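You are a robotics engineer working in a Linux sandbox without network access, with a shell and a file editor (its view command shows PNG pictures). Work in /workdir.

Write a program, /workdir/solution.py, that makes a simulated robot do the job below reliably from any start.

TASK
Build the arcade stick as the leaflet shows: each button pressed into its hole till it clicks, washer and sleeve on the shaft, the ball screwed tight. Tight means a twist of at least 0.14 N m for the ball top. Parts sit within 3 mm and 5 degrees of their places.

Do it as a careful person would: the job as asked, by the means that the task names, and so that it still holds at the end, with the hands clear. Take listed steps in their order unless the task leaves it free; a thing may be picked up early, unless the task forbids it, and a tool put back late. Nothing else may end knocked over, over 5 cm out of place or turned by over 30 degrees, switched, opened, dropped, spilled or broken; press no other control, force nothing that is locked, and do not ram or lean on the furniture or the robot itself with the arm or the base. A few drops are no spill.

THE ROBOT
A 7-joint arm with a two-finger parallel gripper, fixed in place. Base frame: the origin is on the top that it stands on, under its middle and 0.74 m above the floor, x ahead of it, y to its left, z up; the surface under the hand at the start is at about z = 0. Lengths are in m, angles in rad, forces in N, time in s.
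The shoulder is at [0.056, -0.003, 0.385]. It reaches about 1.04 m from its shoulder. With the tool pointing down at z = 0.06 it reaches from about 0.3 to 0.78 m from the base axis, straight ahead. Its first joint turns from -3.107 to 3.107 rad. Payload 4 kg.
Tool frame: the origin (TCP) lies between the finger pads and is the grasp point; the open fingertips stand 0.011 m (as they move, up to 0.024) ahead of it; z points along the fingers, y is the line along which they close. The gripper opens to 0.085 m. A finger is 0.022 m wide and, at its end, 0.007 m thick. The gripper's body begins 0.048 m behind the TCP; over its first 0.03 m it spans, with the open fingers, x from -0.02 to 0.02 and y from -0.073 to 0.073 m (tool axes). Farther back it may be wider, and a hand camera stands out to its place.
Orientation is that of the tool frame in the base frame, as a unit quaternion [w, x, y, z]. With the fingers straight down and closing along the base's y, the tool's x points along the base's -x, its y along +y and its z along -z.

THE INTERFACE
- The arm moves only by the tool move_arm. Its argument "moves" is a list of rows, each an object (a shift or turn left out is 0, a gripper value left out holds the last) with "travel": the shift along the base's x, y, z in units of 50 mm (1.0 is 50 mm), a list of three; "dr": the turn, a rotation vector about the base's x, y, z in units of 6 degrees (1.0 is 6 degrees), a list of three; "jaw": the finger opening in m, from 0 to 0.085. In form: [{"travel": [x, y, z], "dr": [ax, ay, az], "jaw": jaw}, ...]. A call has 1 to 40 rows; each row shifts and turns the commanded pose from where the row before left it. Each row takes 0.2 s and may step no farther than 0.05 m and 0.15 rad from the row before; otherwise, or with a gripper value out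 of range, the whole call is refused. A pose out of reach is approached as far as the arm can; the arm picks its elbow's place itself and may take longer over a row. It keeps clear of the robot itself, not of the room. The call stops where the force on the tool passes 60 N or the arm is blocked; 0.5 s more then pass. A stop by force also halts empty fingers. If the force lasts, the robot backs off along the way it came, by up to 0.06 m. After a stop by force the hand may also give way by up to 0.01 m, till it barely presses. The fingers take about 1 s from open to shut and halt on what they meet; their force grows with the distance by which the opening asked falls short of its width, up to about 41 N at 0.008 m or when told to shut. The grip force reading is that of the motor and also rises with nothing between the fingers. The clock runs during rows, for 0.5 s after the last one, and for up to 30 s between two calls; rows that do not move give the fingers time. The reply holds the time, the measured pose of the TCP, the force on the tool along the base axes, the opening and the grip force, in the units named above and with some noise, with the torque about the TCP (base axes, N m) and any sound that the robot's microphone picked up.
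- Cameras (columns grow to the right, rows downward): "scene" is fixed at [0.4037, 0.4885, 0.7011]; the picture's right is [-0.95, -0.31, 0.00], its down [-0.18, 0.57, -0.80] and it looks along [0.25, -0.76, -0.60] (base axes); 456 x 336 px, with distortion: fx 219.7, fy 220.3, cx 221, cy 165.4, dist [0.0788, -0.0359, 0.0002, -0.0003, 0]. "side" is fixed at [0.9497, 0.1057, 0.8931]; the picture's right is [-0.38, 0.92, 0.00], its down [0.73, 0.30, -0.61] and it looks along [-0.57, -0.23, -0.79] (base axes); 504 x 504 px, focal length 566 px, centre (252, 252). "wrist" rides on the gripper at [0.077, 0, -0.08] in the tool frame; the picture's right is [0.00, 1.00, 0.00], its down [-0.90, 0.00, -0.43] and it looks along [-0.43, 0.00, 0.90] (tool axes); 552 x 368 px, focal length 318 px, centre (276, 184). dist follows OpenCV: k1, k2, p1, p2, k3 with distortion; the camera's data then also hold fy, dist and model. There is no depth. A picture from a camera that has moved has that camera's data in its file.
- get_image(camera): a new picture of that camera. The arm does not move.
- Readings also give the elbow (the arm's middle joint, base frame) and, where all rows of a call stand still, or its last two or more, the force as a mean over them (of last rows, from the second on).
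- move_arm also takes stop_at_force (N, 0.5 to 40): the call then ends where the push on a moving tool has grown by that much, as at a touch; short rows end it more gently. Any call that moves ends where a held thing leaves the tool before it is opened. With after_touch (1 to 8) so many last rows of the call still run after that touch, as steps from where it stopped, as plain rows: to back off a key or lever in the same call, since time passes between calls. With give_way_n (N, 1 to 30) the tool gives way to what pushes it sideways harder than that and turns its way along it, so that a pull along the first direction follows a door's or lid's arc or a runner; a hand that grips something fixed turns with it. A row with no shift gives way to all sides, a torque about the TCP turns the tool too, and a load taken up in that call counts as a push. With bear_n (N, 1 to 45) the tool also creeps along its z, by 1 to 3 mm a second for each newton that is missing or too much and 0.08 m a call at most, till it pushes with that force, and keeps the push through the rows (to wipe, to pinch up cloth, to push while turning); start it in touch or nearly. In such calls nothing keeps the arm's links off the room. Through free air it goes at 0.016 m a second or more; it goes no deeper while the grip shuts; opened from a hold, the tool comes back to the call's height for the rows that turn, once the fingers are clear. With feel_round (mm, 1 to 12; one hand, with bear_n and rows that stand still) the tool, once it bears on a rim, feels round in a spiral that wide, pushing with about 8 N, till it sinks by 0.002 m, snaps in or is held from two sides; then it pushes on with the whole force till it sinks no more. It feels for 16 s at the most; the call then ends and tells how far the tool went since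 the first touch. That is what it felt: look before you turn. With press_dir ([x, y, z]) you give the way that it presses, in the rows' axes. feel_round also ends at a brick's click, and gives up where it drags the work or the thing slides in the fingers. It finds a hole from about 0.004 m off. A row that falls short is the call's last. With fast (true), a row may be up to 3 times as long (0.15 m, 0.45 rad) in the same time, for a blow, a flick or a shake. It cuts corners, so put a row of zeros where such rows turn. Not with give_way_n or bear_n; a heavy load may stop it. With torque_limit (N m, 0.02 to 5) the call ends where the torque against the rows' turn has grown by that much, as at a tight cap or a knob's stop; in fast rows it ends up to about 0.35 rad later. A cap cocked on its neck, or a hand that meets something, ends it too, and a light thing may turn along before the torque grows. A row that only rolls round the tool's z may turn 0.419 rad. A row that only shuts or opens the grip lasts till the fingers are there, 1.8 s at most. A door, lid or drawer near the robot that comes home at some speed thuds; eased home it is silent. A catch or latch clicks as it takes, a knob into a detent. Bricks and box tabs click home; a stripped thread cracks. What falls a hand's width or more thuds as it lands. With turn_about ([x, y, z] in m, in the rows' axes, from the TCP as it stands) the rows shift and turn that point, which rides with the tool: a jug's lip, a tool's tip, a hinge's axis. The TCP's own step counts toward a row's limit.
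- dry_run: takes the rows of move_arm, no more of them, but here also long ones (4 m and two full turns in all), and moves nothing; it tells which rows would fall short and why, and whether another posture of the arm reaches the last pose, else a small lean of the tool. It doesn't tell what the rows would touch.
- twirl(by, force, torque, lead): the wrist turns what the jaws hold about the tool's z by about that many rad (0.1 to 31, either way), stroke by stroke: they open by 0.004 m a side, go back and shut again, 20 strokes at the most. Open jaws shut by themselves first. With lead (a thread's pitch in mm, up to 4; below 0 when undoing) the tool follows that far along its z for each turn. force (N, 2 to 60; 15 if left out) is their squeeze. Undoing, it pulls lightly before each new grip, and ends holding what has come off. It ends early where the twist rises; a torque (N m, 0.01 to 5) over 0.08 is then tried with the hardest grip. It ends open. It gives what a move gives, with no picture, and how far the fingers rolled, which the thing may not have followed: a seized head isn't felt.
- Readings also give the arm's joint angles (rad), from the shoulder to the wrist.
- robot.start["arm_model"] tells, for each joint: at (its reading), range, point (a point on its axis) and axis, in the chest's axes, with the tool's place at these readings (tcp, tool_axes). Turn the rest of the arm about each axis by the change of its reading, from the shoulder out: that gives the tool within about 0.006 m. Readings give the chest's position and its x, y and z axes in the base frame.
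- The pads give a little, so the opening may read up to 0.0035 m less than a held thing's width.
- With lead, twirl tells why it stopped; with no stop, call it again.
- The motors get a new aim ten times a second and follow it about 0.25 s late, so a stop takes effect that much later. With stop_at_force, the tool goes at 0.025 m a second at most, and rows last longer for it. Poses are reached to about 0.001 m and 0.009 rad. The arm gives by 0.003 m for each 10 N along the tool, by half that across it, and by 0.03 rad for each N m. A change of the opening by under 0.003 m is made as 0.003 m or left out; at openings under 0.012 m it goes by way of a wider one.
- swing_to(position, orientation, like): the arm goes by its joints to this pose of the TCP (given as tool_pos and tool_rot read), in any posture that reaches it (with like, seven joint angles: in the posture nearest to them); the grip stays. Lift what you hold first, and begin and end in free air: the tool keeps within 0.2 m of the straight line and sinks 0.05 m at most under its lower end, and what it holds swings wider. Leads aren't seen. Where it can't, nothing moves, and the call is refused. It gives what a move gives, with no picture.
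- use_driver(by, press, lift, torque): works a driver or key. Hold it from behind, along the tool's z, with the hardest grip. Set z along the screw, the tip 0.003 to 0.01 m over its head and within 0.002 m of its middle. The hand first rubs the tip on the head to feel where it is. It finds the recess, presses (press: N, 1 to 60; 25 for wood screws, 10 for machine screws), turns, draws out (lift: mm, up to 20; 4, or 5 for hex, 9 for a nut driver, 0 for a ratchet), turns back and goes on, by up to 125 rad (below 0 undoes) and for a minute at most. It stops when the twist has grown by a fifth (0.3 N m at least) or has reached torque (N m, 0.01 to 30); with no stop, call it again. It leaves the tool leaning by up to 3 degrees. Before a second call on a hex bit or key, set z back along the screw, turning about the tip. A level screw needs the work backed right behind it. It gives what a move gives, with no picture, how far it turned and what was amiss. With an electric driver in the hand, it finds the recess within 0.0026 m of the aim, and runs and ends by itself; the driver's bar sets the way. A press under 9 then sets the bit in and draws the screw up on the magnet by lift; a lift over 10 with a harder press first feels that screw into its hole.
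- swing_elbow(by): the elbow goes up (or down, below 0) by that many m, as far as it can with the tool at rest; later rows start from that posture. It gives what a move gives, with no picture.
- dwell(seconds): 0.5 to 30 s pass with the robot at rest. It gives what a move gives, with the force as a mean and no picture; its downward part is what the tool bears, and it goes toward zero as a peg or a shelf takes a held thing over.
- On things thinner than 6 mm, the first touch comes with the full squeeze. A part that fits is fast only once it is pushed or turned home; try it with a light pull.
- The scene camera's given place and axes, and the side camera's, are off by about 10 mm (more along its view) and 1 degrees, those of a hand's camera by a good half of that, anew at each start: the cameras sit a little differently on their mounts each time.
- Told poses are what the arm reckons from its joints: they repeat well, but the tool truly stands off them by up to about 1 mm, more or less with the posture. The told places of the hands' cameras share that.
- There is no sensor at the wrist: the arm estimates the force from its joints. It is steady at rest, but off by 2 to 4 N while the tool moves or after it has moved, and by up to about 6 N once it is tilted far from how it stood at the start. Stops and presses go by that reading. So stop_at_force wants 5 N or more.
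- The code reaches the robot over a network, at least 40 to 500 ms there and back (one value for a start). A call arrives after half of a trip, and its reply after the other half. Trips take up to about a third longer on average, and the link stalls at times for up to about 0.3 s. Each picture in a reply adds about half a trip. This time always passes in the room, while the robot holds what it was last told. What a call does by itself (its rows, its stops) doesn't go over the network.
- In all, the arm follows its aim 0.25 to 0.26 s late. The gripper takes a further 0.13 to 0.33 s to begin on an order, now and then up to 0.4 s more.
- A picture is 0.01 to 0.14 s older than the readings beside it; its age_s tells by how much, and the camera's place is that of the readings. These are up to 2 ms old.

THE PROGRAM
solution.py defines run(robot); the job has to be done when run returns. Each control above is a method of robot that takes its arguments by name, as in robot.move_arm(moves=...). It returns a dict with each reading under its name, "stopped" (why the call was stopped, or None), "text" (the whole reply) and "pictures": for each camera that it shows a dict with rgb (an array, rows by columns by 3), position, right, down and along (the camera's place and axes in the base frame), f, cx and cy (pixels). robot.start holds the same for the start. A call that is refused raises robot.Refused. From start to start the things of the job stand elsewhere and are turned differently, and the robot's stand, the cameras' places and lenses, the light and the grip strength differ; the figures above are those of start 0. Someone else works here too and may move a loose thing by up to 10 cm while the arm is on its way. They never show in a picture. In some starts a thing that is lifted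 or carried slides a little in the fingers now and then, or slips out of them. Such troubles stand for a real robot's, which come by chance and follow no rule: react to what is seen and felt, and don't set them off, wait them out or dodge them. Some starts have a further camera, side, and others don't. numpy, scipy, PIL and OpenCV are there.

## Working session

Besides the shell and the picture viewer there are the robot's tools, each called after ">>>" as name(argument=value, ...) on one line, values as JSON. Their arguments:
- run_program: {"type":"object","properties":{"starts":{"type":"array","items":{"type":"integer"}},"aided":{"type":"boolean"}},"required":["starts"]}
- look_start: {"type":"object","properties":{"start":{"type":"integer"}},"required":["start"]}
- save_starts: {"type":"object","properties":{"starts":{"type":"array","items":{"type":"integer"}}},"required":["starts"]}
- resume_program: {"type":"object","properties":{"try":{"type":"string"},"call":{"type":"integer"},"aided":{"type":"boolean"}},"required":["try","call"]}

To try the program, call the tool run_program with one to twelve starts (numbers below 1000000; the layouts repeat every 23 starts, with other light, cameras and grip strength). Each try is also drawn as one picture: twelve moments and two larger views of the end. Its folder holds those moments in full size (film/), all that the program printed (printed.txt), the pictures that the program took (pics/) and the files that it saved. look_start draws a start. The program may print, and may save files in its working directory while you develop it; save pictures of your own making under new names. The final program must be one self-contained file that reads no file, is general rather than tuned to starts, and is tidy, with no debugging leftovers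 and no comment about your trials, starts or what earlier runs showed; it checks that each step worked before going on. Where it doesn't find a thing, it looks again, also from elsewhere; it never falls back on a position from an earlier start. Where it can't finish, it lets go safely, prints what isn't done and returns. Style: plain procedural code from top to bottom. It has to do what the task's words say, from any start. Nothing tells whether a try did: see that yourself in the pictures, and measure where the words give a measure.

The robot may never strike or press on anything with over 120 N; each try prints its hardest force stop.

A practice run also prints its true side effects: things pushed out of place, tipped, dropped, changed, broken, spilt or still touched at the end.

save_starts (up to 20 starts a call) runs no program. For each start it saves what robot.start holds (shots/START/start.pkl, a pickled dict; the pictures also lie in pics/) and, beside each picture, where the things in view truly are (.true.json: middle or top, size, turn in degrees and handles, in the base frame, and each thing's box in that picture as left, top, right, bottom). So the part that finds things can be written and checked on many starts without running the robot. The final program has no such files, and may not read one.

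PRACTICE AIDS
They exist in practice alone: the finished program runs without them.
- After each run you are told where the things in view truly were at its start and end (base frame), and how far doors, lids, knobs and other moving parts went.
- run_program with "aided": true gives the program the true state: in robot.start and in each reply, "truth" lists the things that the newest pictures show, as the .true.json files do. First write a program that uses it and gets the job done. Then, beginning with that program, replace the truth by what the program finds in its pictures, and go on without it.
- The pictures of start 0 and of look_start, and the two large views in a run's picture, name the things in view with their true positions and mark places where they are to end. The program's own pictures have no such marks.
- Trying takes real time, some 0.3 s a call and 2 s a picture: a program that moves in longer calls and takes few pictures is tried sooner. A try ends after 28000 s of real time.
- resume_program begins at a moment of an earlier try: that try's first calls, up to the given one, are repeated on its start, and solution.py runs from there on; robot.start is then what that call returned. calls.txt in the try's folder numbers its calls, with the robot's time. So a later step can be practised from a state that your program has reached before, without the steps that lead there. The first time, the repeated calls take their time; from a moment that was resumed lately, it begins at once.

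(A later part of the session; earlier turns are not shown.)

>>> run_program(starts=[4,5,7,14], aided=true)

```text
start 4: the program ran to its end; ended at 1164 s after 577 calls; force stops 0; side effects: none; picture: runs/014_start4/film.png
truly, at the start (base frame, m): arcade stick case middle [0.622, 0.262, 0.047], turned -135.0 degrees; dust washer middle [0.765, 0.467, 0.016], turned -24.0 degrees; shaft sleeve middle [0.555, 0.427, 0.012], turned 29.0 degrees; red arcade button middle [0.456, 0.149, 0.014], turned -126.0 degrees; yellow arcade button middle [0.615, 0.513, 0.014], turned 122.0 degrees; green arcade button middle [0.452, 0.057, 0.014], turned -159.0 degrees; blue arcade button middle [0.65, 0.09, 0.014], turned -71.0 degrees; blue arcade button middle [0.701, 0.131, 0.014], turned 55.0 degrees; green arcade button middle [0.929, 0.432, 0.014], turned -119.0 degrees; yellow arcade button middle [0.399, 0.337, 0.014], turned 138.0 degrees; red arcade button middle [0.511, 0.028, 0.014], turned -161.0 degrees; small arcade button middle [0.598, 0.043, 0.014], turned -180.0 degrees; ball top middle [0.498, 0.401, 0.016], turned 170.0 degrees; black lotion pump middle [0.423, -0.022, 0.111], slid to -0.0 (shut 0.0, open 0.006); black lotion top middle [0.426, -0.026, 0.053], turned 135.0 degrees; red mist button middle [0.393, -0.06, 0.111], slid to -0.0 (shut 0.0, open 0.005)
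truly, at the end (base frame, m): arcade stick case middle [0.622, 0.262, 0.047], turned -135.0 degrees; dust washer middle [0.681, 0.327, 0.058], turned -60.0 degrees; shaft sleeve middle [0.681, 0.327, 0.071], turned 73.0 degrees; red arcade button middle [0.53, 0.207, 0.051], turned -177.0 degrees; yellow arcade button middle [0.622, 0.228, 0.051], turned 102.0 degrees; green arcade button middle [0.591, 0.259, 0.051], turned -95.0 degrees; blue arcade button middle [0.608, 0.299, 0.051], turned -80.0 degrees; blue arcade button middle [0.561, 0.176, 0.051], turned -34.0 degrees; green arcade button middle [0.594, 0.2, 0.051], turned -29.0 degrees; yellow arcade button middle [0.563, 0.231, 0.051], turned 146.0 degrees; red arcade button middle [0.639, 0.268, 0.051], turned -102.0 degrees; small arcade button middle [0.68, 0.227, 0.051], turned 140.0 degrees; ball top middle [0.682, 0.327, 0.1], turned -166.0 degrees; washer rest middle [0.765, 0.467, 0.007], turned -24.0 degrees; arcade stick leaflet middle [0.804, 0.044, 0.133], turned -135.0 degrees
truly, parts that move: black lotion pump slides from 0 (shut) to 6 (open) mm: -0 at the start, -0 to -0 on the way, -0 at the end; red mist button slides from 0 (shut) to 5 (open) mm: -0 at the start, -0 to -0 on the way, -0 at the end
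The arcade stick is built.

start 5: the program ran to its end; ended at 985 s after 402 calls; force stops 0; side effects: none; picture: runs/014_start5/film.png
truly, at the start (base frame, m): arcade stick case middle [0.425, -0.255, 0.047], turned 180.0 degrees; dust washer middle [0.656, -0.294, 0.016], turned -57.0 degrees; shaft sleeve middle [0.554, -0.382, 0.012], turned 55.0 degrees; red arcade button middle [0.487, -0.069, 0.014], turned 118.0 degrees; yellow arcade button middle [0.635, -0.085, 0.014], turned -125.0 degrees; green arcade button middle [0.344, -0.093, 0.014], turned 26.0 degrees; blue arcade button middle [0.408, -0.391, 0.014], turned 106.0 degrees; blue arcade button middle [0.205, -0.312, 0.014], turned 38.0 degrees; green arcade button middle [0.702, -0.38, 0.014], turned 27.0 degrees; yellow arcade button middle [0.227, -0.171, 0.014], turned -157.0 degrees; red arcade button middle [0.155, -0.402, 0.014], turned -100.0 degrees; small arcade button middle [0.222, -0.392, 0.014], turned -128.0 degrees; ball top middle [0.63, -0.214, 0.016], turned 47.0 degrees; washer rest middle [0.656, -0.294, 0.007], turned -57.0 degrees; arcade stick leaflet middle [0.481, -0.534, 0.133], turned -178.0 degrees
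truly, at the end (base frame, m): arcade stick case middle [0.425, -0.255, 0.047], turned -180.0 degrees; dust washer middle [0.513, -0.251, 0.058], turned -110.0 degrees; shaft sleeve middle [0.513, -0.251, 0.071], turned -67.0 degrees; red arcade button middle [0.441, -0.263, 0.051], turned 101.0 degrees; yellow arcade button middle [0.361, -0.235, 0.051], turned -124.0 degrees; green arcade button middle [0.401, -0.235, 0.051], turned 157.0 degrees; blue arcade button middle [0.321, -0.273, 0.051], turned 18.0 degrees; blue arcade button middle [0.441, -0.219, 0.051], turned -34.0 degrees; green arcade button middle [0.361, -0.279, 0.051], turned 144.0 degrees; yellow arcade button middle [0.401, -0.279, 0.051], turned -124.0 degrees; red arcade button middle [0.321, -0.229, 0.051], turned 148.0 degrees; small arcade button middle [0.441, -0.321, 0.051], turned -143.0 degrees; ball top middle [0.513, -0.251, 0.1], turned 21.0 degrees; washer rest middle [0.656, -0.294, 0.007], turned -57.0 degrees; arcade stick leaflet middle [0.481, -0.534, 0.133], turned -178.0 degrees
truly, parts that move: black lotion pump slides from 0 (shut) to 6 (open) mm: -0 at the start, -0 to -0 on the way, -0 at the end; red mist button slides from 0 (shut) to 5 (open) mm: -0 at the start, -0 to -0 on the way, -0 at the end; teal mist button slides from 0 (shut) to 5 (open) mm: -0 at the start, -0 to -0 on the way, -0 at the end; long pump slides from 0 (shut) to 20 (open) mm: -0 at the start, -0 to -0 on the way, -0 at the end
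The arcade stick is built.

start 7: the program ran to its end; ended at 943 s after 437 calls; force stops 0; side effects: none; picture: runs/014_start7/film.png
truly, at the start (base frame, m): arcade stick case middle [0.2, -0.479, 0.047], turned 135.0 degrees; dust washer middle [0.269, -0.727, 0.016], turned -139.0 degrees; shaft sleeve middle [0.036, -0.528, 0.012], turned 5.0 degrees; red arcade button middle [0.338, -0.381, 0.014], turned -155.0 degrees; yellow arcade button middle [0.455, -0.629, 0.014], turned 85.0 degrees; green arcade button middle [0.037, -0.34, 0.014], turned 8.0 degrees; blue arcade button middle [0.13, -0.221, 0.014], turned -99.0 degrees; blue arcade button middle [0.258, -0.295, 0.014], turned 114.0 degrees; green arcade button middle [0.394, -0.751, 0.014], turned 136.0 degrees; yellow arcade button middle [0.194, -0.256, 0.014], turned 56.0 degrees; red arcade button middle [0.064, -0.278, 0.014], turned -104.0 degrees; small arcade button middle [-0.047, -0.465, 0.014], turned -143.0 degrees; ball top middle [0.375, -0.607, 0.016], turned 168.0 degrees
truly, at the end (base frame, m): arcade stick case middle [0.2, -0.479, 0.047], turned 135.0 degrees; dust washer middle [0.265, -0.539, 0.058], turned -138.0 degrees; shaft sleeve middle [0.265, -0.538, 0.071], turned -135.0 degrees; red arcade button middle [0.206, -0.496, 0.051], turned 158.0 degrees; yellow arcade button middle [0.169, -0.419, 0.051], turned 60.0 degrees; green arcade button middle [0.197, -0.448, 0.051], turned 81.0 degrees; blue arcade button middle [0.114, -0.418, 0.051], turned -93.0 degrees; blue arcade button middle [0.237, -0.465, 0.051], turned 128.0 degrees; green arcade button middle [0.138, -0.45, 0.051], turned 131.0 degrees; yellow arcade button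 middle [0.166, -0.479, 0.051], turned 103.0 degrees; red arcade button middle [0.145, -0.387, 0.051], turned -98.0 degrees; small arcade button middle [0.164, -0.537, 0.051], turned 164.0 degrees; ball top middle [0.265, -0.538, 0.1], turned 141.0 degrees; washer rest middle [0.269, -0.727, 0.007], turned -139.0 degrees; arcade stick leaflet middle [0.051, -0.73, 0.133], turned 135.0 degrees
truly, parts that move: black lotion pump slides from 0 (shut) to 6 (open) mm: -0 at the start, -0 to -0 on the way, -0 at the end; red mist button slides from 0 (shut) to 5 (open) mm: -0 at the start, -0 to -0 on the way, -0 at the end
The arcade stick is built.

start 14: the program ran to its end; ended at 1191 s after 443 calls; force stops 0; side effects: none; picture: runs/014_start14/film.png
truly, at the start (base frame, m): arcade stick case middle [0.381, -0.001, 0.047], turned -50.0 degrees; dust washer middle [0.178, 0.12, 0.016], turned 72.0 degrees; shaft sleeve middle [0.526, 0.06, 0.012], turned -22.0 degrees; red arcade button middle [0.532, -0.227, 0.014], turned 145.0 degrees; yellow arcade button middle [0.263, 0.161, 0.014], turned -167.0 degrees; green arcade button middle [0.301, -0.268, 0.014], turned 151.0 degrees; blue arcade button middle [0.592, -0.061, 0.014], turned -133.0 degrees; blue arcade button middle [0.359, -0.204, 0.014], turned -107.0 degrees; green arcade button middle [0.175, -0.06, 0.014], turned 2.0 degrees; yellow arcade button middle [0.545, -0.154, 0.014], turned 170.0 degrees; red arcade button middle [0.235, -0.136, 0.014], turned -46.0 degrees; small arcade button middle [0.605, -0.182, 0.014], turned 54.0 degrees; ball top middle [0.211, 0.249, 0.016], turned 18.0 degrees; black lotion pump middle [0.659, -0.214, 0.111], slid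 to -0.0 (shut 0.0, open 0.006); red mist button middle [0.696, -0.244, 0.111], slid to -0.0 (shut 0.0, open 0.005); black lotion top middle [0.662, -0.21, 0.053], turned -135.0 degrees
truly, at the end (base frame, m): arcade stick case middle [0.381, -0.001, 0.047], turned -50.0 degrees; dust washer middle [0.322, 0.063, 0.058], turned 1.0 degrees; shaft sleeve middle [0.321, 0.063, 0.071], turned 104.0 degrees; red arcade button middle [0.429, -0.097, 0.051], turned 67.0 degrees; yellow arcade button middle [0.407, -0.062, 0.051], turned 28.0 degrees; green arcade button middle [0.382, -0.032, 0.051], turned 173.0 degrees; blue arcade button middle [0.343, -0.012, 0.051], turned -65.0 degrees; blue arcade button middle [0.462, -0.068, 0.051], turned 149.0 degrees; green arcade button middle [0.441, -0.034, 0.051], turned -16.0 degrees; yellow arcade button middle [0.415, -0.004, 0.051], turned -145.0 degrees; red arcade button middle [0.377, 0.017, 0.051], turned -12.0 degrees; small arcade button middle [0.421, 0.054, 0.051], turned -37.0 degrees; ball top middle [0.321, 0.064, 0.1], turned -37.0 degrees; washer rest middle [0.178, 0.12, 0.007], turned 72.0 degrees; arcade stick leaflet middle [0.587, 0.191, 0.133], turned -44.0 degrees
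truly, parts that move: black lotion pump slides from 0 (shut) to 6 (open) mm: -0 at the start, -0 to -0 on the way, -0 at the end; red mist button slides from 0 (shut) to 5 (open) mm: -0 at the start, -0 to -0 on the way, -0 at the end
The arcade stick is built.
```

```bash
cd /workdir && ls && wc -l src/*.py
```

```text
__pycache__
dev
pics
runs
shots
solution.py
src
start0
view
   59 src/00_head.py
   85 src/10_geom.py
   79 src/20_motion.py
  109 src/30_view.py
  118 src/40_case.py
  247 src/50_parts.py
  149 src/60_space.py
  104 src/70_search.py
  247 src/80_handle.py
  177 src/90_build.py
 1374 total
```

```bash
cd /workdir && cat src/00_head.py src/10_geom.py src/20_motion.py src/30_view.py
```

```text
"""Builds the arcade stick in the leaflet's order: buttons, washer, sleeve, ball.

Everything is found with the wrist camera. Lengths are in m, angles in rad.
"""
from types import SimpleNamespace

import cv2
import numpy as np
from scipy import ndimage
from scipy.spatial.transform import Rotation

UP = np.array([0.0, 0.0, 1.0])

# The arm and its hand camera.
SHOULDER = np.array([0.06, 0.0, 0.3847])
UPPER_ARM, FOREARM, HAND = 0.4207, 0.3144, 0.3095
CAMERA_AT = np.array([0.077, 0.0, -0.08])
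CAMERA_TILT = 0.44
HAND_BALLS = np.array(  # x, y, z and radius in the tool frame
    [[0, y, -0.068, 0.025] for y in (-0.052, -0.026, 0, 0.026, 0.052)]
    + [[0, y, -0.105, 0.04] for y in (-0.025, 0.025)]
    + [[0.085, 0, -0.09, 0.026], [0.075, 0, -0.115, 0.028], [-0.04, 0, -0.105, 0.028]]
    + [[0.05, y, -0.155, 0.03] for y in (-0.025, 0.025)]
    + [[0, 0, z, 0.05] for z in (-0.15, -0.19, -0.23, -0.27)])
STAND = [[-0.05, 0.045, 0, 0.165, 0.18, 0, 0.1], [0.06, 0, 0, 0, 0, 0.06, 0.44],
         [-0.055, 0.185, 0, 0, 0, 0.04, 1.0]]

# The case in its own axes, as the leaflet shows it from above.
CASE_HALF = np.array([0.145, 0.1])
PANEL_Z, SEATED_FOOT_Z, SHAFT_SHOULDER_Z, SHAFT_TOP_Z = 0.056, 0.036, 0.084, 0.094
SHAFT = np.array([-0.088, -0.004])
HOLES = [("white", -0.016, 0.066),
         ("red", -0.016, 0.008), ("yellow", 0.024, 0.024),
         ("green", 0.064, 0.024), ("blue", 0.104, 0.018),
         ("blue", -0.016, -0.036), ("green", 0.024, -0.020),
         ("yellow", 0.064, -0.020), ("red", 0.104, -0.026)]
HOLE_XY = np.array([hole[1:] for hole in HOLES])

# The parts as stacked cylinders (radius, from, to, measured from the foot), and their bores.
SHAPES = {"button": [(0.014, 0.001, 0.0205), (0.0165, 0.0205, 0.0225), (0.012, 0.0225, 0.026)],
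          "small": [(0.0113, 0.001, 0.0205), (0.0136, 0.0205, 0.0225), (0.0092, 0.0225, 0.026)],
          "washer": [(0.020, 0.0, 0.003)],
          "sleeve": [(0.0067, 0.0, 0.0245)],
          "ball": [(0.0175, 0.0, 0.0323)]}
BORE = {"washer": 0.0055, "sleeve": 0.005}
MIDDLE = {"button": 0.02, "small": 0.02, "washer": 0.0015, "sleeve": 0.01225, "ball": 0.0148}
RADIUS = {kind: max(piece[0] for piece in shape) for kind, shape in SHAPES.items()}
KINDS = {"white": ["small"], "red": ["button", "ball", "sleeve"], "yellow": ["button"],
         "green": ["button"], "blue": ["button"], "black": ["washer"]}
BUTTON_HEIGHT, WASHER_REST_Z = 0.0286, 0.014
BALL_TORQUE = 0.35
LOW_LEANS = (-0.66, 1.0)  # how far the hand can lean with its fingertips on the table
EASY_SKEW = {"button": 0.45, "small": 0.45, "washer": 1.0, "sleeve": 0.65, "ball": 0.07}
GRIP_DEPTH = {"button": 0.0055, "small": 0.0055, "washer": 0.0055, "sleeve": 0.004, "ball": 0.008}

# The map of free space: its half width, its cells and the heights of its layers.
MAP_HALF, MAP_STEP = 0.66, 0.003
LEVELS = np.arange(0.0, 0.291, 0.01)
CRUISE_Z = 0.37


# ---------------------------------------------------------------- geometry

def unit(v):
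    return v / np.maximum(np.linalg.norm(v, axis=-1, keepdims=True), 1e-12)


def wrap(angle):
    return (angle + np.pi) % (2 * np.pi) - np.pi


def turn(vector):
    return Rotation.from_rotvec(vector).as_matrix()


def heading(angle):
    return np.stack([np.cos(angle), np.sin(angle), np.zeros_like(angle)], -1)


def bearing(point):
    """The direction in which a point lies from the shoulder."""
    return np.arctan2(point[1] - SHOULDER[1], point[0] - SHOULDER[0])


def flat_distance(a, b):
    return np.linalg.norm(np.asarray(a)[..., :2] - np.asarray(b)[..., :2], axis=-1)


def tool_axes(yaw, lean=0.0):
    """Fingers down, the camera on the side of yaw, the fingertips leant toward that side."""
    return turn(UP * yaw) @ turn([0, -lean, 0]) @ np.diag([1.0, -1.0, -1.0])


def on_case(case, xy, z=PANEL_Z):
    """Points of the case (whose pose is x, y, yaw) in the base frame."""
    xy = np.asarray(xy, float)
    flat = xy @ turn(UP * case[2])[:2, :2].T + case[:2]
    return np.concatenate([flat, np.full(xy.shape[:-1] + (1,), z)], -1)


def posture(position, axes, most_roll=2.85):
    """Joint angles with the elbow up for a tool pose, or None if it is out of reach."""
    wrist = position - HAND * axes[:, 2] - SHOULDER
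    reach = np.linalg.norm(wrist)
    if not 0.26 < reach < 0.731:
        return None
    q1 = np.arctan2(wrist[1], wrist[0])
    q4 = np.arccos((reach ** 2 - UPPER_ARM ** 2 - FOREARM ** 2) / (2 * UPPER_ARM * FOREARM))
    q2 = (np.arctan2(np.hypot(wrist[0], wrist[1]), wrist[2])
          - np.arctan2(FOREARM * np.sin(q4), UPPER_ARM + FOREARM * np.cos(q4)))
    rest = (turn(UP * q1) @ turn([0, q2 + q4, 0])).T @ axes @ np.diag([-1.0, -1.0, 1.0])
    q5 = -np.arctan2(rest[1, 2], rest[0, 2])
    if abs(q5) > 2.4:
        q5 = wrap(q5 + np.pi)
    rest = turn(UP * q5) @ rest
    q6 = np.arctan2(rest[0, 2], rest[2, 2])
    q7 = -np.arctan2(rest[1, 0], rest[1, 1])
    if abs(q1) > 2.9 or abs(q6) > 1.95 or abs(q7) > most_roll:
        return None
    return np.array([q1, q2, 0.0, q4, q5, q6, q7])


def pose_at(joints):
    """The tool's position and axes at these joint angles."""
    upper = Rotation.from_euler("ZYZ", joints[:3] * [1, 1, -1]).as_matrix()
    fore = upper @ Rotation.from_euler("YZ", joints[3:5] * [1, -1]).as_matrix()
    hand = fore @ Rotation.from_euler("YZ", joints[5:] * [1, -1]).as_matrix()
    position = SHOULDER + UPPER_ARM * upper[:, 2] + FOREARM * fore[:, 2] + HAND * hand[:, 2]
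    return position, hand @ np.diag([-1.0, -1.0, 1.0])


def fingertip(opening):
    """How far the fingertips stand ahead of the TCP; they advance as the fingers close."""
    return np.sqrt(0.0575 ** 2 - (opening / 2 - 0.0055) ** 2) - 0.033


def finger_profile(opening):
    """Cross-sections of a finger as rows of tool z, inner y, outer y and half width in x."""
    tip, inner = fingertip(opening), opening / 2
    return np.array([[tip, inner, inner + 0.008, 0.011],
                     [tip - 0.018, inner, inner + 0.014, 0.011],
                     [tip - 0.032, inner, inner + 0.021, 0.014],
                     [tip - 0.046, inner, inner + 0.032, 0.019],
                     [-0.065, inner, max(inner + 0.032, 0.066), 0.02]])


# ---------------------------------------------------------------- motion

def tool_pose(job):
    w, x, y, z = job.reading["tool_rot"]
    return np.array(job.reading["tool_pos"]), Rotation.from_quat([x, y, z, w]).as_matrix()


def slide(job, position, axes=None, pace=0.04, rest=0, jaw=None, **options):
    """Moves the aim of the tool along a straight line, pace m to a row; True if it got there."""
    axes = job.aim_axes if axes is None else axes
    shift = position - job.aim
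    spin = Rotation.from_matrix(axes @ job.aim_axes.T).as_rotvec()
    count = int(np.ceil(max(np.linalg.norm(shift) / pace, np.linalg.norm(spin) / 0.12, 1)))
    count = min(count, 40 - rest)
    rows = [{"travel": (shift / count / 0.05).tolist(), "dr": (np.degrees(spin) / count / 6).tolist()}
            for _ in range(count)] + [{} for _ in range(rest)]
    if jaw is not None:
        rows[0]["jaw"] = float(jaw)
    job.reading = job.robot.move_arm(moves=rows, **options)
    if job.reading["stopped"] or "out of reach" in job.reading["text"]:
        job.aim, job.aim_axes = tool_pose(job)
        return False
    job.aim, job.aim_axes = np.array(position, float), axes
    return True


def swing(job, joints):
    """Goes by the joints to this posture; True if it got there."""
    position, axes = pose_at(joints)
    x, y, z, w = Rotation.from_matrix(axes).as_quat().tolist()
    try:
        job.reading = job.robot.swing_to(position=position.tolist(), orientation=[w, x, y, z],
                                         like=joints.tolist())
    except job.robot.Refused:
        return False
    arrived = not job.reading["stopped"]
    job.aim, job.aim_axes = (position, axes) if arrived else tool_pose(job)
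    return arrived


def set_jaw(job, opening):
    job.reading = job.robot.move_arm(moves=[{"jaw": float(opening)}, {}])


def rise_to(job, z):
    """Lifts the tool to this height, unless it is higher already."""
    if job.aim[2] < z - 0.002:
        slide(job, raised(job.aim, job.aim_axes, z))


def lower(job, depth, force, pace=0.005):
    """Goes down by depth or until something pushes back; True if nothing did."""
    return slide(job, job.aim - UP * depth, pace=pace, stop_at_force=force)


def raised(position, axes, z):
    """The position at least z high, drawn in or pushed out till the arm stands easily."""
    position = np.append(position[:2], max(position[2], z))
    wrist = position - HAND * axes[:, 2]
    out, up = flat_distance(wrist, SHOULDER), wrist[2] - SHOULDER[2]
    least = np.sqrt(max(FOREARM ** 2 - (up - UPPER_ARM) ** 2, 0.261 ** 2 - up ** 2, 0))
    return position + heading(bearing(wrist)) * (np.clip(out, least, np.sqrt(0.73 ** 2 - up ** 2)) - out)


def travel(job, position, axes):
    """Goes up, over and down to a pose, no higher than the things between call for."""
    for z in (0.0, 0.13, 0.17, 0.22, 0.29, CRUISE_Z):
        start, end = (posture(raised(*pose, z), pose[1], np.pi)
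                      for pose in ((job.aim, job.aim_axes), (position, axes)))
        if end is not None and (z == CRUISE_Z or path_is_clear(job, start, end)):
            rise_to(job, z)
            start = np.array(job.reading["joint angles"])
            if z == CRUISE_Z or path_is_clear(job, start, end):
                legs = np.linspace(start, end, int(np.abs(end - start)[:6].max() / 0.9) + 2)[1:]
                return (all(swing(job, joints) for joints in legs)
                        and (np.linalg.norm(position - job.aim) < 0.001 or slide(job, position)))
    return False


# ---------------------------------------------------------------- pictures

def look(job):
    """A wrist picture with its camera's place and a mask of what the fingers leave in view."""
    picture = job.robot.get_image(camera="wrist")["pictures"]["wrist"]
    told = np.array([picture["right"], picture["down"], picture["along"]], float).T
    view = SimpleNamespace(
        rgb=cv2.GaussianBlur(np.float32(picture["rgb"]), (0, 0), 0.7),
        told_eye=np.array(picture["position"], float),
        told_axes=Rotation.from_matrix(told).as_matrix(),
        f=picture["f"], centre=np.array([picture["cx"], picture["cy"]]) - 0.5)
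    mount_camera(view, job.mount)
    view.clear = finger_free_mask(job, view, 0.001 if job.mount.any() else 0.008)
    read_colours(job, view)
    return view


def mount_camera(view, mount):
    """Corrects a view for the way the camera truly sits: a shift and a turn in its own axes."""
    view.eye = view.told_eye + view.told_axes @ mount[:3]
    view.axes = view.told_axes @ turn(mount[3:])


def finger_free_mask(job, view, margin):
    position, axes = tool_pose(job)
    profile = finger_profile(job.reading["gripper_width"])
    profile += np.array([1, -1, 2, 1]) * margin
    mask = np.ones(view.rgb.shape[:2], np.uint8)
    for side in (-1, 1):
        for i in range(len(profile) - 1):
            corners = np.array([[sx * half, side * y, z] for z, inner, outer, half in profile[i:i + 2]
                                for y in (inner, outer) for sx in (-1, 1)])
            fill_hull(mask, project(view, position + corners @ axes.T), 0)
    return mask


def square(side):
    return np.ones((side, side), np.uint8)


def fill_hull(mask, pixels, value):
    cv2.fillConvexPoly(mask, cv2.convexHull(np.int32(np.round(pixels.clip(-9999, 9999)))), value)


def project(view, points):
    local = (points - view.eye) @ view.axes
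    return view.f * local[..., :2] / np.maximum(local[..., 2:], 1e-3) + view.centre


def ray(view, pixels):
    flat = (np.asarray(pixels, float) - view.centre) / view.f
    return unit(np.concatenate([flat, np.ones(flat.shape[:-1] + (1,))], -1) @ view.axes.T)


def at_height(view, pixels, z):
    """Where the rays through these pixels come down to the height z."""
    way = ray(view, pixels)
    return view.eye + way * (z - view.eye[2]) / np.minimum(way[..., 2:], -1e-3)


def sample(image, pixels, mode=cv2.INTER_LINEAR):
    """The image's values at a list or a table of pixels; zero outside it."""
    table = np.float32(pixels if pixels.ndim == 3 else pixels[None]).clip(-9, 9999)
    values = cv2.remap(image, table, None, mode)
    return values if pixels.ndim == 3 else values[0]


def in_view(view, pixels):
    return sample(view.clear, pixels, cv2.INTER_NEAREST) > 0


def ground_grid(centre, half, step):
    """A square table of points at z = 0, indexed by x and y."""
    side = np.arange(-half, half + step / 2, step)
    x, y = np.meshgrid(side + centre[0], side + centre[1], indexing="ij")
    return np.stack([x, y, np.zeros_like(x)], -1)


def image_normals(view, points, tangents):
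    """The pixels of a model's edge points and the directions across those edges."""
    pixels = project(view, points)
    along = unit(project(view, points + 1e-4 * tangents) - pixels)
    return pixels, np.stack([-along[:, 1], along[:, 0]], -1)


def strongest(response, offsets):
    """For each row, the offset and height of its highest peak, near ones preferred."""
    middle = response[:, 1:-1]
    peaks = (middle >= response[:, :-2]) & (middle > response[:, 2:])
    nearness = 1 - 0.5 * (offsets[1:-1] / offsets[-1]) ** 2
    best = np.argmax(middle * peaks * nearness, 1)
    rows = np.arange(len(response))
    low, top, high = (response[rows, best + k] for k in range(3))
    between = np.clip(0.5 * (low - high) / np.minimum(low - 2 * top + high, -1e-6), -0.5, 0.5)
    return offsets[best + 1] + between * (offsets[1] - offsets[0]), top * peaks[rows, best]


def robust_step(misfit, x, prior, spread, scale):
    """Gauss-Newton on misfits in pixels, those beyond scale played down, with a prior on x."""
    base = misfit(x)
    slope = np.stack([(misfit(x + d) - base) / 1e-6 for d in np.eye(len(x)) * 1e-6], 1)
    step = np.zeros(len(x))
    for _ in range(4):
        weight = 1 / (1 + ((base + slope @ step) / scale) ** 2)
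        step = np.linalg.solve(slope.T @ (slope * weight[:, None]) + np.diag(spread ** -2.0),
                               (prior - x) / spread ** 2 - slope.T @ (weight * base))
    return x + step
```

```bash
cd /workdir && cat src/40_case.py src/50_parts.py
```

```text
# ---------------------------------------------------------------- the case

def panel_marks(job):
    """The edges on the panel that no part covers yet.

    Rows of x, y, the edge's direction (dark to its left) and 1 for a thin line.
    """
    circles = [(HOLE_XY[i], 0.012 if i == 0 else 0.015, 0)
               for i in range(len(HOLES)) if i not in job.filled]
    circles.append((SHAFT, 0.037, 1))
    marks = []
    for centre, radius, thin in circles:
        for angle in np.linspace(0, 2 * np.pi, int(radius / 0.0005), endpoint=False):
            marks.append([*(centre + radius * heading(angle)[:2]), angle + np.pi / 2, thin])
    for side, (out, half) in enumerate([(0.141, 0.09), (0.096, 0.135)] * 2):
        angle = side * np.pi / 2
        for along in np.arange(-half, half, 0.009):
            point = out * heading(angle) + along * heading(angle + np.pi / 2)
            marks.append([*point[:2], angle - np.pi / 2, 0])
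    return np.array(marks)


def match_marks(view, case, marks, reach):
    """Looks for each mark within reach pixels.

    Gives the marks found, their pixels and normals, and how many were in view.
    """
    pixels, normals = image_normals(view, on_case(case, marks[:, :2], case[3]),
                                    heading(marks[:, 2] + case[2]))
    offsets = np.arange(-reach - 1, reach + 1.01, 0.5)
    strips = pixels[:, None] + normals[:, None] * offsets[:, None]
    shown = in_view(view, strips).all(1)
    grey = sample(view.rgb.mean(2), strips, cv2.INTER_CUBIC)
    grey /= grey.max(1, keepdims=True) + 12
    rise = np.gradient(grey, 0.5, axis=1)
    response = np.where(marks[:, 3:] > 0, np.gradient(rise, 0.5, axis=1), rise)
    shift, height = strongest(response, offsets)
    found = shown & (height > 0.04)
    return marks[found], (pixels + normals * shift[:, None])[found], normals[found], shown.sum()


def marks_misfit(view, case, match):
    marks, pixels, normals, _ = match
    return ((project(view, on_case(case, marks[:, :2], case[3])) - pixels) * normals).sum(1)


def fit_case(job, view, guess):
    """Refines the case's x, y, yaw and panel height in one view; None unless the marks agree."""
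    marks, case = panel_marks(job), np.array(guess, float)
    for reach in (7, 5, 3, 2, 1.5):
        match = match_marks(view, case, marks, reach)
        if len(match[0]) < 25:
            return None
        case = robust_step(lambda x: marks_misfit(view, x, match), case, guess,
                           np.array([0.02, 0.02, 0.05, 0.002 if job.mount.any() else 0.01]), reach / 4)
    agree = (np.abs(marks_misfit(view, case, match)) < 0.6).sum()
    return case if agree > max(25, 0.55 * match[3]) else None


def find_case(job, view):
    """Searches a view for the pattern of holes, filled or not; gives the case's pose or None."""
    step = 0.0025
    grid = ground_grid(at_height(view, view.centre, PANEL_Z), 0.6, step) + UP * PANEL_Z
    pixels = project(view, grid)
    pale = np.log(sample(view.rgb.min(2), pixels) + 15)
    inside = cv2.GaussianBlur(pale, (0, 0), 0.005 / step)
    around = [np.roll(pale, np.int32(np.round(0.02 / step * heading(angle)[:2])), (0, 1))
              for angle in np.arange(8) * np.pi / 4]
    spots = np.clip(np.sort(around, 0)[1] - inside, 0, 0.5) * in_view(view, pixels)
    spots = cv2.GaussianBlur(spots, (0, 0), 1.2)
    peaks = np.argwhere((spots == ndimage.maximum_filter(spots, 7)) & (spots > 0.15))
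    if not len(peaks):
        return None
    peaks = peaks[np.argsort(-spots[tuple(peaks.T)])[:40]]
    guesses = []
    for yaw in np.arange(-np.pi, np.pi, 0.025):
        pattern = on_case(np.array([0, 0, yaw]), np.vstack([HOLE_XY, SHAFT]))[:, :2] / step
        middles = (peaks[:, None] - pattern[None, 1:9]).reshape(-1, 2)
        scores = sample(spots, (middles[:, None] + pattern)[..., ::-1]).sum(1)
        guesses.append((scores.max(), *(grid[0, 0, :2] + step * middles[scores.argmax()]), yaw))
    for score, x, y, yaw in sorted(guesses, reverse=True)[:4]:
        case = fit_case(job, view, np.array([x, y, yaw, PANEL_Z])) if score > 1.8 else None
        if case is not None:
            return case
    return None


def calibrate(job, sightings):
    """Finds how the camera sits from (view, case pose) pairs; False if the case moved between."""
    marks = panel_marks(job)
    matches = [(view, match_marks(view, case, marks, 1.5)) for view, case in sightings]

    def misfits(x):
        for view, _ in matches:
            mount_camera(view, x[:6])
        return [marks_misfit(view, np.append(x[6:], PANEL_Z), match) for view, match in matches]

    prior = np.concatenate([np.zeros(6), sightings[-1][1][:3]])
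    spread = np.array([0.005, 0.005, 0.01] + [0.01] * 3 + [1.0] * 3)
    x = prior
    for scale in (20, 5, 2, 1):
        x = robust_step(lambda x: np.concatenate(misfits(x)), x, prior, spread, scale)
    if max(np.median(np.abs(misfit)) for misfit in misfits(x)) > 0.8:
        return False
    job.mount, job.case = x[:6], np.append(x[6:], PANEL_Z)
    return True


def track_case(job, view):
    """Brings the case's pose up to date; False if this view doesn't show it well enough."""
    case = fit_case(job, view, np.append(job.case[:3], PANEL_Z))
    if case is None:
        case = find_case(job, view)
    if case is not None:
        job.case = case
    return case is not None


# ---------------------------------------------------------------- seeing the parts

def read_colours(job, view):
    """Adds to a view its local contrast, where it shows the table and where each part's colour."""
    rgb = view.rgb * np.float32(job.gain)
    red, green, blue = cv2.split(rgb)
    high = np.maximum(np.maximum(red, green), blue) + 4
    vivid = (high - 4 - np.minimum(np.minimum(red, green), blue)) / high
    view.relief = rgb / (cv2.GaussianBlur(high, (0, 0), 5)[..., None] + 8)
    hue = cv2.cvtColor(rgb, cv2.COLOR_RGB2HSV)[..., 0]
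    wood = np.uint8((hue > 18) & (hue < 62) & (vivid > 0.24)) & view.clear
    _, labels, stats, _ = cv2.connectedComponentsWithStats(cv2.morphologyEx(wood, cv2.MORPH_OPEN, square(3)))
    areas = np.append(0, stats[1:, cv2.CC_STAT_AREA])
    view.table = np.uint8(areas > max(0.15 * areas.max(), 4000))[labels]
    window = int(0.045 * view.f / max(view.eye[2], 0.1))
    bright = high / cv2.dilate(high, square(window))
    nearby = (2 * window, 2 * window)
    wood_vivid = cv2.blur(vivid * view.table, nearby) / (cv2.blur(np.float32(view.table), nearby) + 0.02)
    leads = {"white": np.minimum(np.maximum(0.2, 0.55 * wood_vivid) - vivid, (bright - 0.35) / 2),
             "black": np.minimum(np.maximum(0.3, 0.7 * wood_vivid) - vivid, (0.6 - bright) / 2),
             "red": (red - np.maximum(green, blue)) / high - 0.42,
             "yellow": (np.minimum(red, green) - blue) / high - 0.46,
             "green": (green - np.maximum(red, blue)) / high - 0.2,
             "blue": (blue - np.maximum(red, green)) / high - 0.2}
    view.tint = {colour: np.clip(0.5 + lead / 0.16, 0, 1) for colour, lead in leads.items()}


def meets(shape, points, ways):
    """Whether rays, given in a part's own axes, run through that part."""
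    hit = np.zeros(points.shape[:-1], bool)
    x, y, z, dx, dy, dz = *np.moveaxis(points, -1, 0), *np.moveaxis(ways, -1, 0)
    nearest = -(x * dx + y * dy) / (dx * dx + dy * dy + 1e-9)
    for radius, low, high in shape:
        ends = (low + 1e-4 - z) / (dz + 1e-9), (high - 1e-4 - z) / (dz + 1e-9)
        t = np.clip(nearest, np.maximum(np.minimum(*ends), 0), np.maximum(*ends))
        hit |= (t > 0) & ((x + t * dx) ** 2 + (y + t * dy) ** 2 < (radius - 1e-4) ** 2)
    return hit


def outline(kind, centres, axes, eye):
    """The edges of a part at several poses as seen from eye.

    Gives their points, outward normals, and lengths on the silhouette and inside it.
    The ball's inner ring is where it must be smooth, unlike a button.
    """
    ring = heading(np.arange(24) * np.pi / 12)
    if kind == "ball":
        axes = unit(eye - centres)
    side = unit(np.cross(axes, eye - centres + [1e-5, 2e-5, 0]))
    frames = np.stack([np.cross(side, axes), side, axes], 1)
    if kind == "ball":
        normals = np.vstack([ring, ring]) @ frames
        outer = np.repeat([[1.0, 0.0]], len(ring), 1)
        return centres[:, None] + RADIUS[kind] * (0.7 + 0.3 * outer.T) * normals, normals, outer, 1 - outer
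    shape = np.array(SHAPES[kind]) - [0, MIDDLE[kind], MIDDLE[kind]]
    eyes = np.einsum("hij,hj->hi", frames, eye - centres)[:, None]
    every = np.ones((len(centres), 1, 1))
    points, tangents, outward = [], [], []
    for radius, low, high in list(shape) + ([[BORE[kind], *shape[0, 1:]]] if kind in BORE else []):
        for z, facing in ((low, -UP), (high, UP)):
            points.append(every * (radius * ring + UP * z))
            tangents.append(every * np.cross(UP, ring) * radius * np.pi / 12)
            outward.append(every * (ring + facing))
        levels = np.arange(low + 0.0015, high, 0.004)[:, None] * UP
        for sign in (-1, 1):
            limb = heading(sign * np.arccos(np.minimum(radius / (eyes[..., 0] + 1e-4), 1)))
            points.append(radius * limb + levels)
            tangents.append(every * (0.004 * UP + 0 * levels))
            outward.append(limb + 0 * levels)
    points, tangents, outward = (np.float32(np.hstack(rows)) for rows in (points, tangents, outward))
    ways = unit(np.float32(eyes) - points)
    across = np.cross(tangents, ways)
    lengths = np.linalg.norm(across, axis=-1) * ~meets(shape, points, ways)
    normals = unit(across) * np.sign((across * outward).sum(-1, keepdims=True))
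    inner = meets(shape, points, -ways)
    return centres[:, None] + points @ frames, normals @ frames, lengths * ~inner, lengths * inner


def likeness(view, part, centres, axes, slack):
    """How well a view shows a part at each pose, from 0 to about 1, give or take slack m."""
    points, normals, outer, inner = outline(part.kind, centres, axes, view.eye)
    pixels = project(view, points)
    across = unit(project(view, points + 1e-4 * normals) - pixels)
    across *= max(1.2, slack * view.f / np.linalg.norm(centres[0] - view.eye))
    inside, outside, tint = pixels - across, pixels + across, view.tint[part.colour]
    shown = in_view(view, pixels + 1.5 * across)
    contrast = np.linalg.norm(sample(view.relief, inside) - sample(view.relief, outside), axis=-1)
    edge = contrast / (contrast + 0.15)
    match = (edge + sample(tint, inside) * (1 - 0.8 * sample(tint, outside))) / 2
    detail = 0.7 * (0.38 - edge if part.kind == "ball" else edge - 0.28)
    return sum((value * length * shown).sum(1) / np.maximum((length * shown).sum(1), 0.4 * length.sum(1) + 1e-9)
               for value, length in ((match, outer), (detail, inner)))


def fit_part(views, part, shifts, tilts=()):
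    """The part at the pose near its own that suits the views best, with a score.

    shifts and tilts are the directions, and about how far, its centre and its axis may be off.
    """
    basis = np.array([[*shift, 0, 0, 0] for shift in shifts] + [[0, 0, 0, *tilt] for tilt in tilts])
    count = len(basis)
    noise = np.random.default_rng(0).normal(size=(4 + 2 * count, 20 * count, count))
    best, spread = np.zeros(count), np.eye(count)
    for draw in noise:
        trials = np.vstack([best, best + draw @ spread.T])
        poses = np.concatenate([part.centre, part.axis]) + trials @ basis
        slack = 0.6 * poses[:, :3].std(0).max()
        scores = np.mean([likeness(view, part, poses[:, :3], unit(poses[:, 3:]), slack)
                          for view in views], 0)
        chosen = trials[np.argsort(0.003 * (trials ** 2).sum(1) - scores)[:4 * count]]
        scatter = (chosen - best).T @ (chosen - best) / len(chosen)
        best, spread = chosen.mean(0), np.linalg.cholesky(0.7 * scatter + 0.1 * spread @ spread.T)
    pose = np.concatenate([part.centre, part.axis]) + best @ basis
    centre, axis = pose[:3], unit(pose[3:])
    score = np.mean([likeness(view, part, centre[None], axis[None], 0) for view in views])
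    return new_part(part.kind, part.colour, centre, axis, score)


def new_part(kind, colour, centre, axis=UP, score=0.0):
    return SimpleNamespace(kind=kind, colour=colour, centre=centre, axis=axis, score=score, examined=False)


def white_balance(job, views):
    """Sets the colour gains so that the panel looks neutral."""
    spots = on_case(job.case, [[x, y] for x in np.arange(-0.12, 0.13, 0.02) for y in (-0.085, -0.07, 0.088)])
    colours = np.vstack([sample(view.rgb, project(view, spots))[in_view(view, project(view, spots))]
                         for view in views])
    colours = colours[(colours.max(1) < 245) & (colours.min(1) > 50)]
    if len(colours):
        job.gain = np.median(colours.mean(1, keepdims=True) / colours, 0)


def floor_under(job, point):
    """The height of what carries a thing at this place: the panel or the table."""
    local = (point[:2] - job.case[:2]) @ turn(UP * job.case[2])[:2, :2]
    return PANEL_Z if (np.abs(local) < CASE_HALF).all() else 0.0


def blobs(job, view, colour):
    """Places in a view where a patch of this colour has about the size of a part."""
    found, step = [], 0.002
    reach = min(1.3 * view.eye[2], 0.6)
    out = flat_distance(ground_grid([0, 0], 0.036, step), [0, 0])
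    circle = heading(np.arange(24) * np.pi / 12)
    for floor, middle, half in ((0.0, at_height(view, view.centre, 0), reach), (PANEL_Z, job.case, 0.18)):
        grid = ground_grid(middle, half, step) + UP * (floor + 0.017)
        pixels = project(view, grid)
        shown = np.float32(in_view(view, pixels))
        tint = sample(view.tint[colour], pixels) * shown
        ground = view.tint["white"] if floor else view.table
        for radius in (0.017, 0.007) if colour == "red" else (RADIUS[KINDS[colour][0]],):
            disc, ring = (np.float32(mask / mask.sum()) for mask in
                          (out < radius, np.abs(out - radius - 0.011) < 0.004))
            fill = cv2.filter2D(tint, -1, disc) / np.maximum(cv2.filter2D(shown, -1, disc), 0.8)
            lead = fill - 1.5 * cv2.filter2D(tint, -1, ring)
            peaks = (lead > 0.35) & (lead == cv2.dilate(lead, square(13)))
            for centre in grid[peaks]:
                around = project(view, centre + circle * (radius + (0.026 if colour == "black" else 0.01)))
                if (floor_under(job, centre) == floor and sample(ground, around).mean() > 0.3
                        and all(flat_distance(centre, other) > 0.02 for other in found)):
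                    found.append(centre)
    return found


def belongs_to_case(job, part):
    """Whether a find is only a hole, the shaft or a part that is already in its place."""
    places = on_case(job.case, np.vstack([HOLE_XY, SHAFT]))
    taken = [part.colour == "black" or i in job.filled for i in range(len(HOLES))] + [True]
    return flat_distance(places[taken], part.centre).min() < 0.012


def spot_parts(job, views):
    """All loose parts that these views show, each fitted as standing upright."""
    parts = []
    for colour, kinds in KINDS.items():
        tried = []
        for centre in [centre for view in views for centre in blobs(job, view, colour)]:
            if any(flat_distance(centre, other) < 0.009 for other in tried):
                continue
            tried.append(centre)
            fits = []
            for kind in kinds:
                floor = floor_under(job, centre) or (WASHER_REST_Z if kind == "washer" else 0.0)
                part = new_part(kind, colour, np.append(centre[:2], floor + MIDDLE[kind]))
                showing = [view for view in views if in_view(view, project(view, part.centre[None]))[0]]
                showing.sort(key=lambda view: -likeness(view, part, part.centre[None], UP[None], 0.004)[0])
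                if showing:
                    fits.append(fit_part(showing[:3], part, 0.003 * np.eye(3)[:2]))
            parts += sorted(fits, key=lambda part: part.score)[-1:]
    kept = []
    for part in sorted(parts, key=lambda part: -part.score):
        plain = part.colour in ("white", "black")
        alone = all(flat_distance(part.centre, other.centre) > (0.035 if plain and other.kind == "washer" else 0.02)
                    for other in kept)
        if part.score > (0.53 if plain else 0.45) and alone and not belongs_to_case(job, part):
            kept.append(part)
    return kept


def find_rest(views, washer):
    """The pose (x, y, direction of its long side) of the rest under the washer, or None."""
    edges = [[side * 0.03, y, 0.003, side, 0] for side in (-1, 1) for y in np.linspace(-0.022, 0.022, 12)]
    edges += [[x * flip, side * 0.024, 0.003, 0, side] for side in (-1, 1) for flip in (-1, 1)
              for x in np.linspace(0.016, 0.028, 4)]
    edges = np.array(edges)
    middles = ground_grid(washer.centre, 0.006, 0.001).reshape(-1, 1, 3)
    best = (0.45, None)
    for yaw in np.arange(0, np.pi, 0.03):
        points = middles + edges[:, :3] @ turn(UP * yaw).T
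        across = 0.001 * edges[:, 3:] @ turn(UP * yaw)[:, :2].T
        contrast = np.hstack([np.linalg.norm(sample(view.relief, project(view, points + across))
                                             - sample(view.relief, project(view, points - across)), axis=-1)
                              for view in views])
        scores = (contrast / (contrast + 0.15)).mean(1)
        if scores.max() > best[0]:
            best = scores.max(), np.append(middles[scores.argmax(), 0, :2], yaw)
    return best[1]


def resting_poses(kind):
    """The ways a part can lie on something level: the height of its centre, and its axis."""
    poses = [(MIDDLE[kind], UP)]
    if kind in ("button", "small"):
        poses.append((BUTTON_HEIGHT - MIDDLE[kind], -UP))
        poses += [(RADIUS[kind], unit(way + 0.12 * UP)) for way in heading(np.arange(6) * np.pi / 3)]
    elif kind == "sleeve":
        poses += [(RADIUS[kind], way) for way in heading(np.arange(3) * np.pi / 3)]
    elif kind == "washer":
        poses.insert(0, (WASHER_REST_Z + MIDDLE[kind], UP))
    return poses


def examine(job, views, part):
    """Tells from close views what a part of this colour truly is and how it lies."""
    pixel, floor = project(views[-1], part.centre), floor_under(job, part.centre)
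    fits = []
    for kind in KINDS[part.colour]:
        for rank, (height, axis) in enumerate(resting_poses(kind)):
            guess = new_part(kind, part.colour, at_height(views[-1], pixel, floor + height), axis)
            spins = [0.4 * np.cross(UP, axis)] if abs(axis[2]) < 0.5 else []
            fit = fit_part(views, guess, 0.004 * np.eye(3)[:2], spins)
            eased = fit_part(views, fit, [*0.0007 * np.eye(3)[:2], 0.002 * ray(views[-1], pixel)])
            fit.score, fit.examined = max(fit.score, eased.score), True
            fits.append((fit.score - 0.04 * (rank > 0), fit))
    return max(fits, key=lambda fit: fit[0])[1]
```

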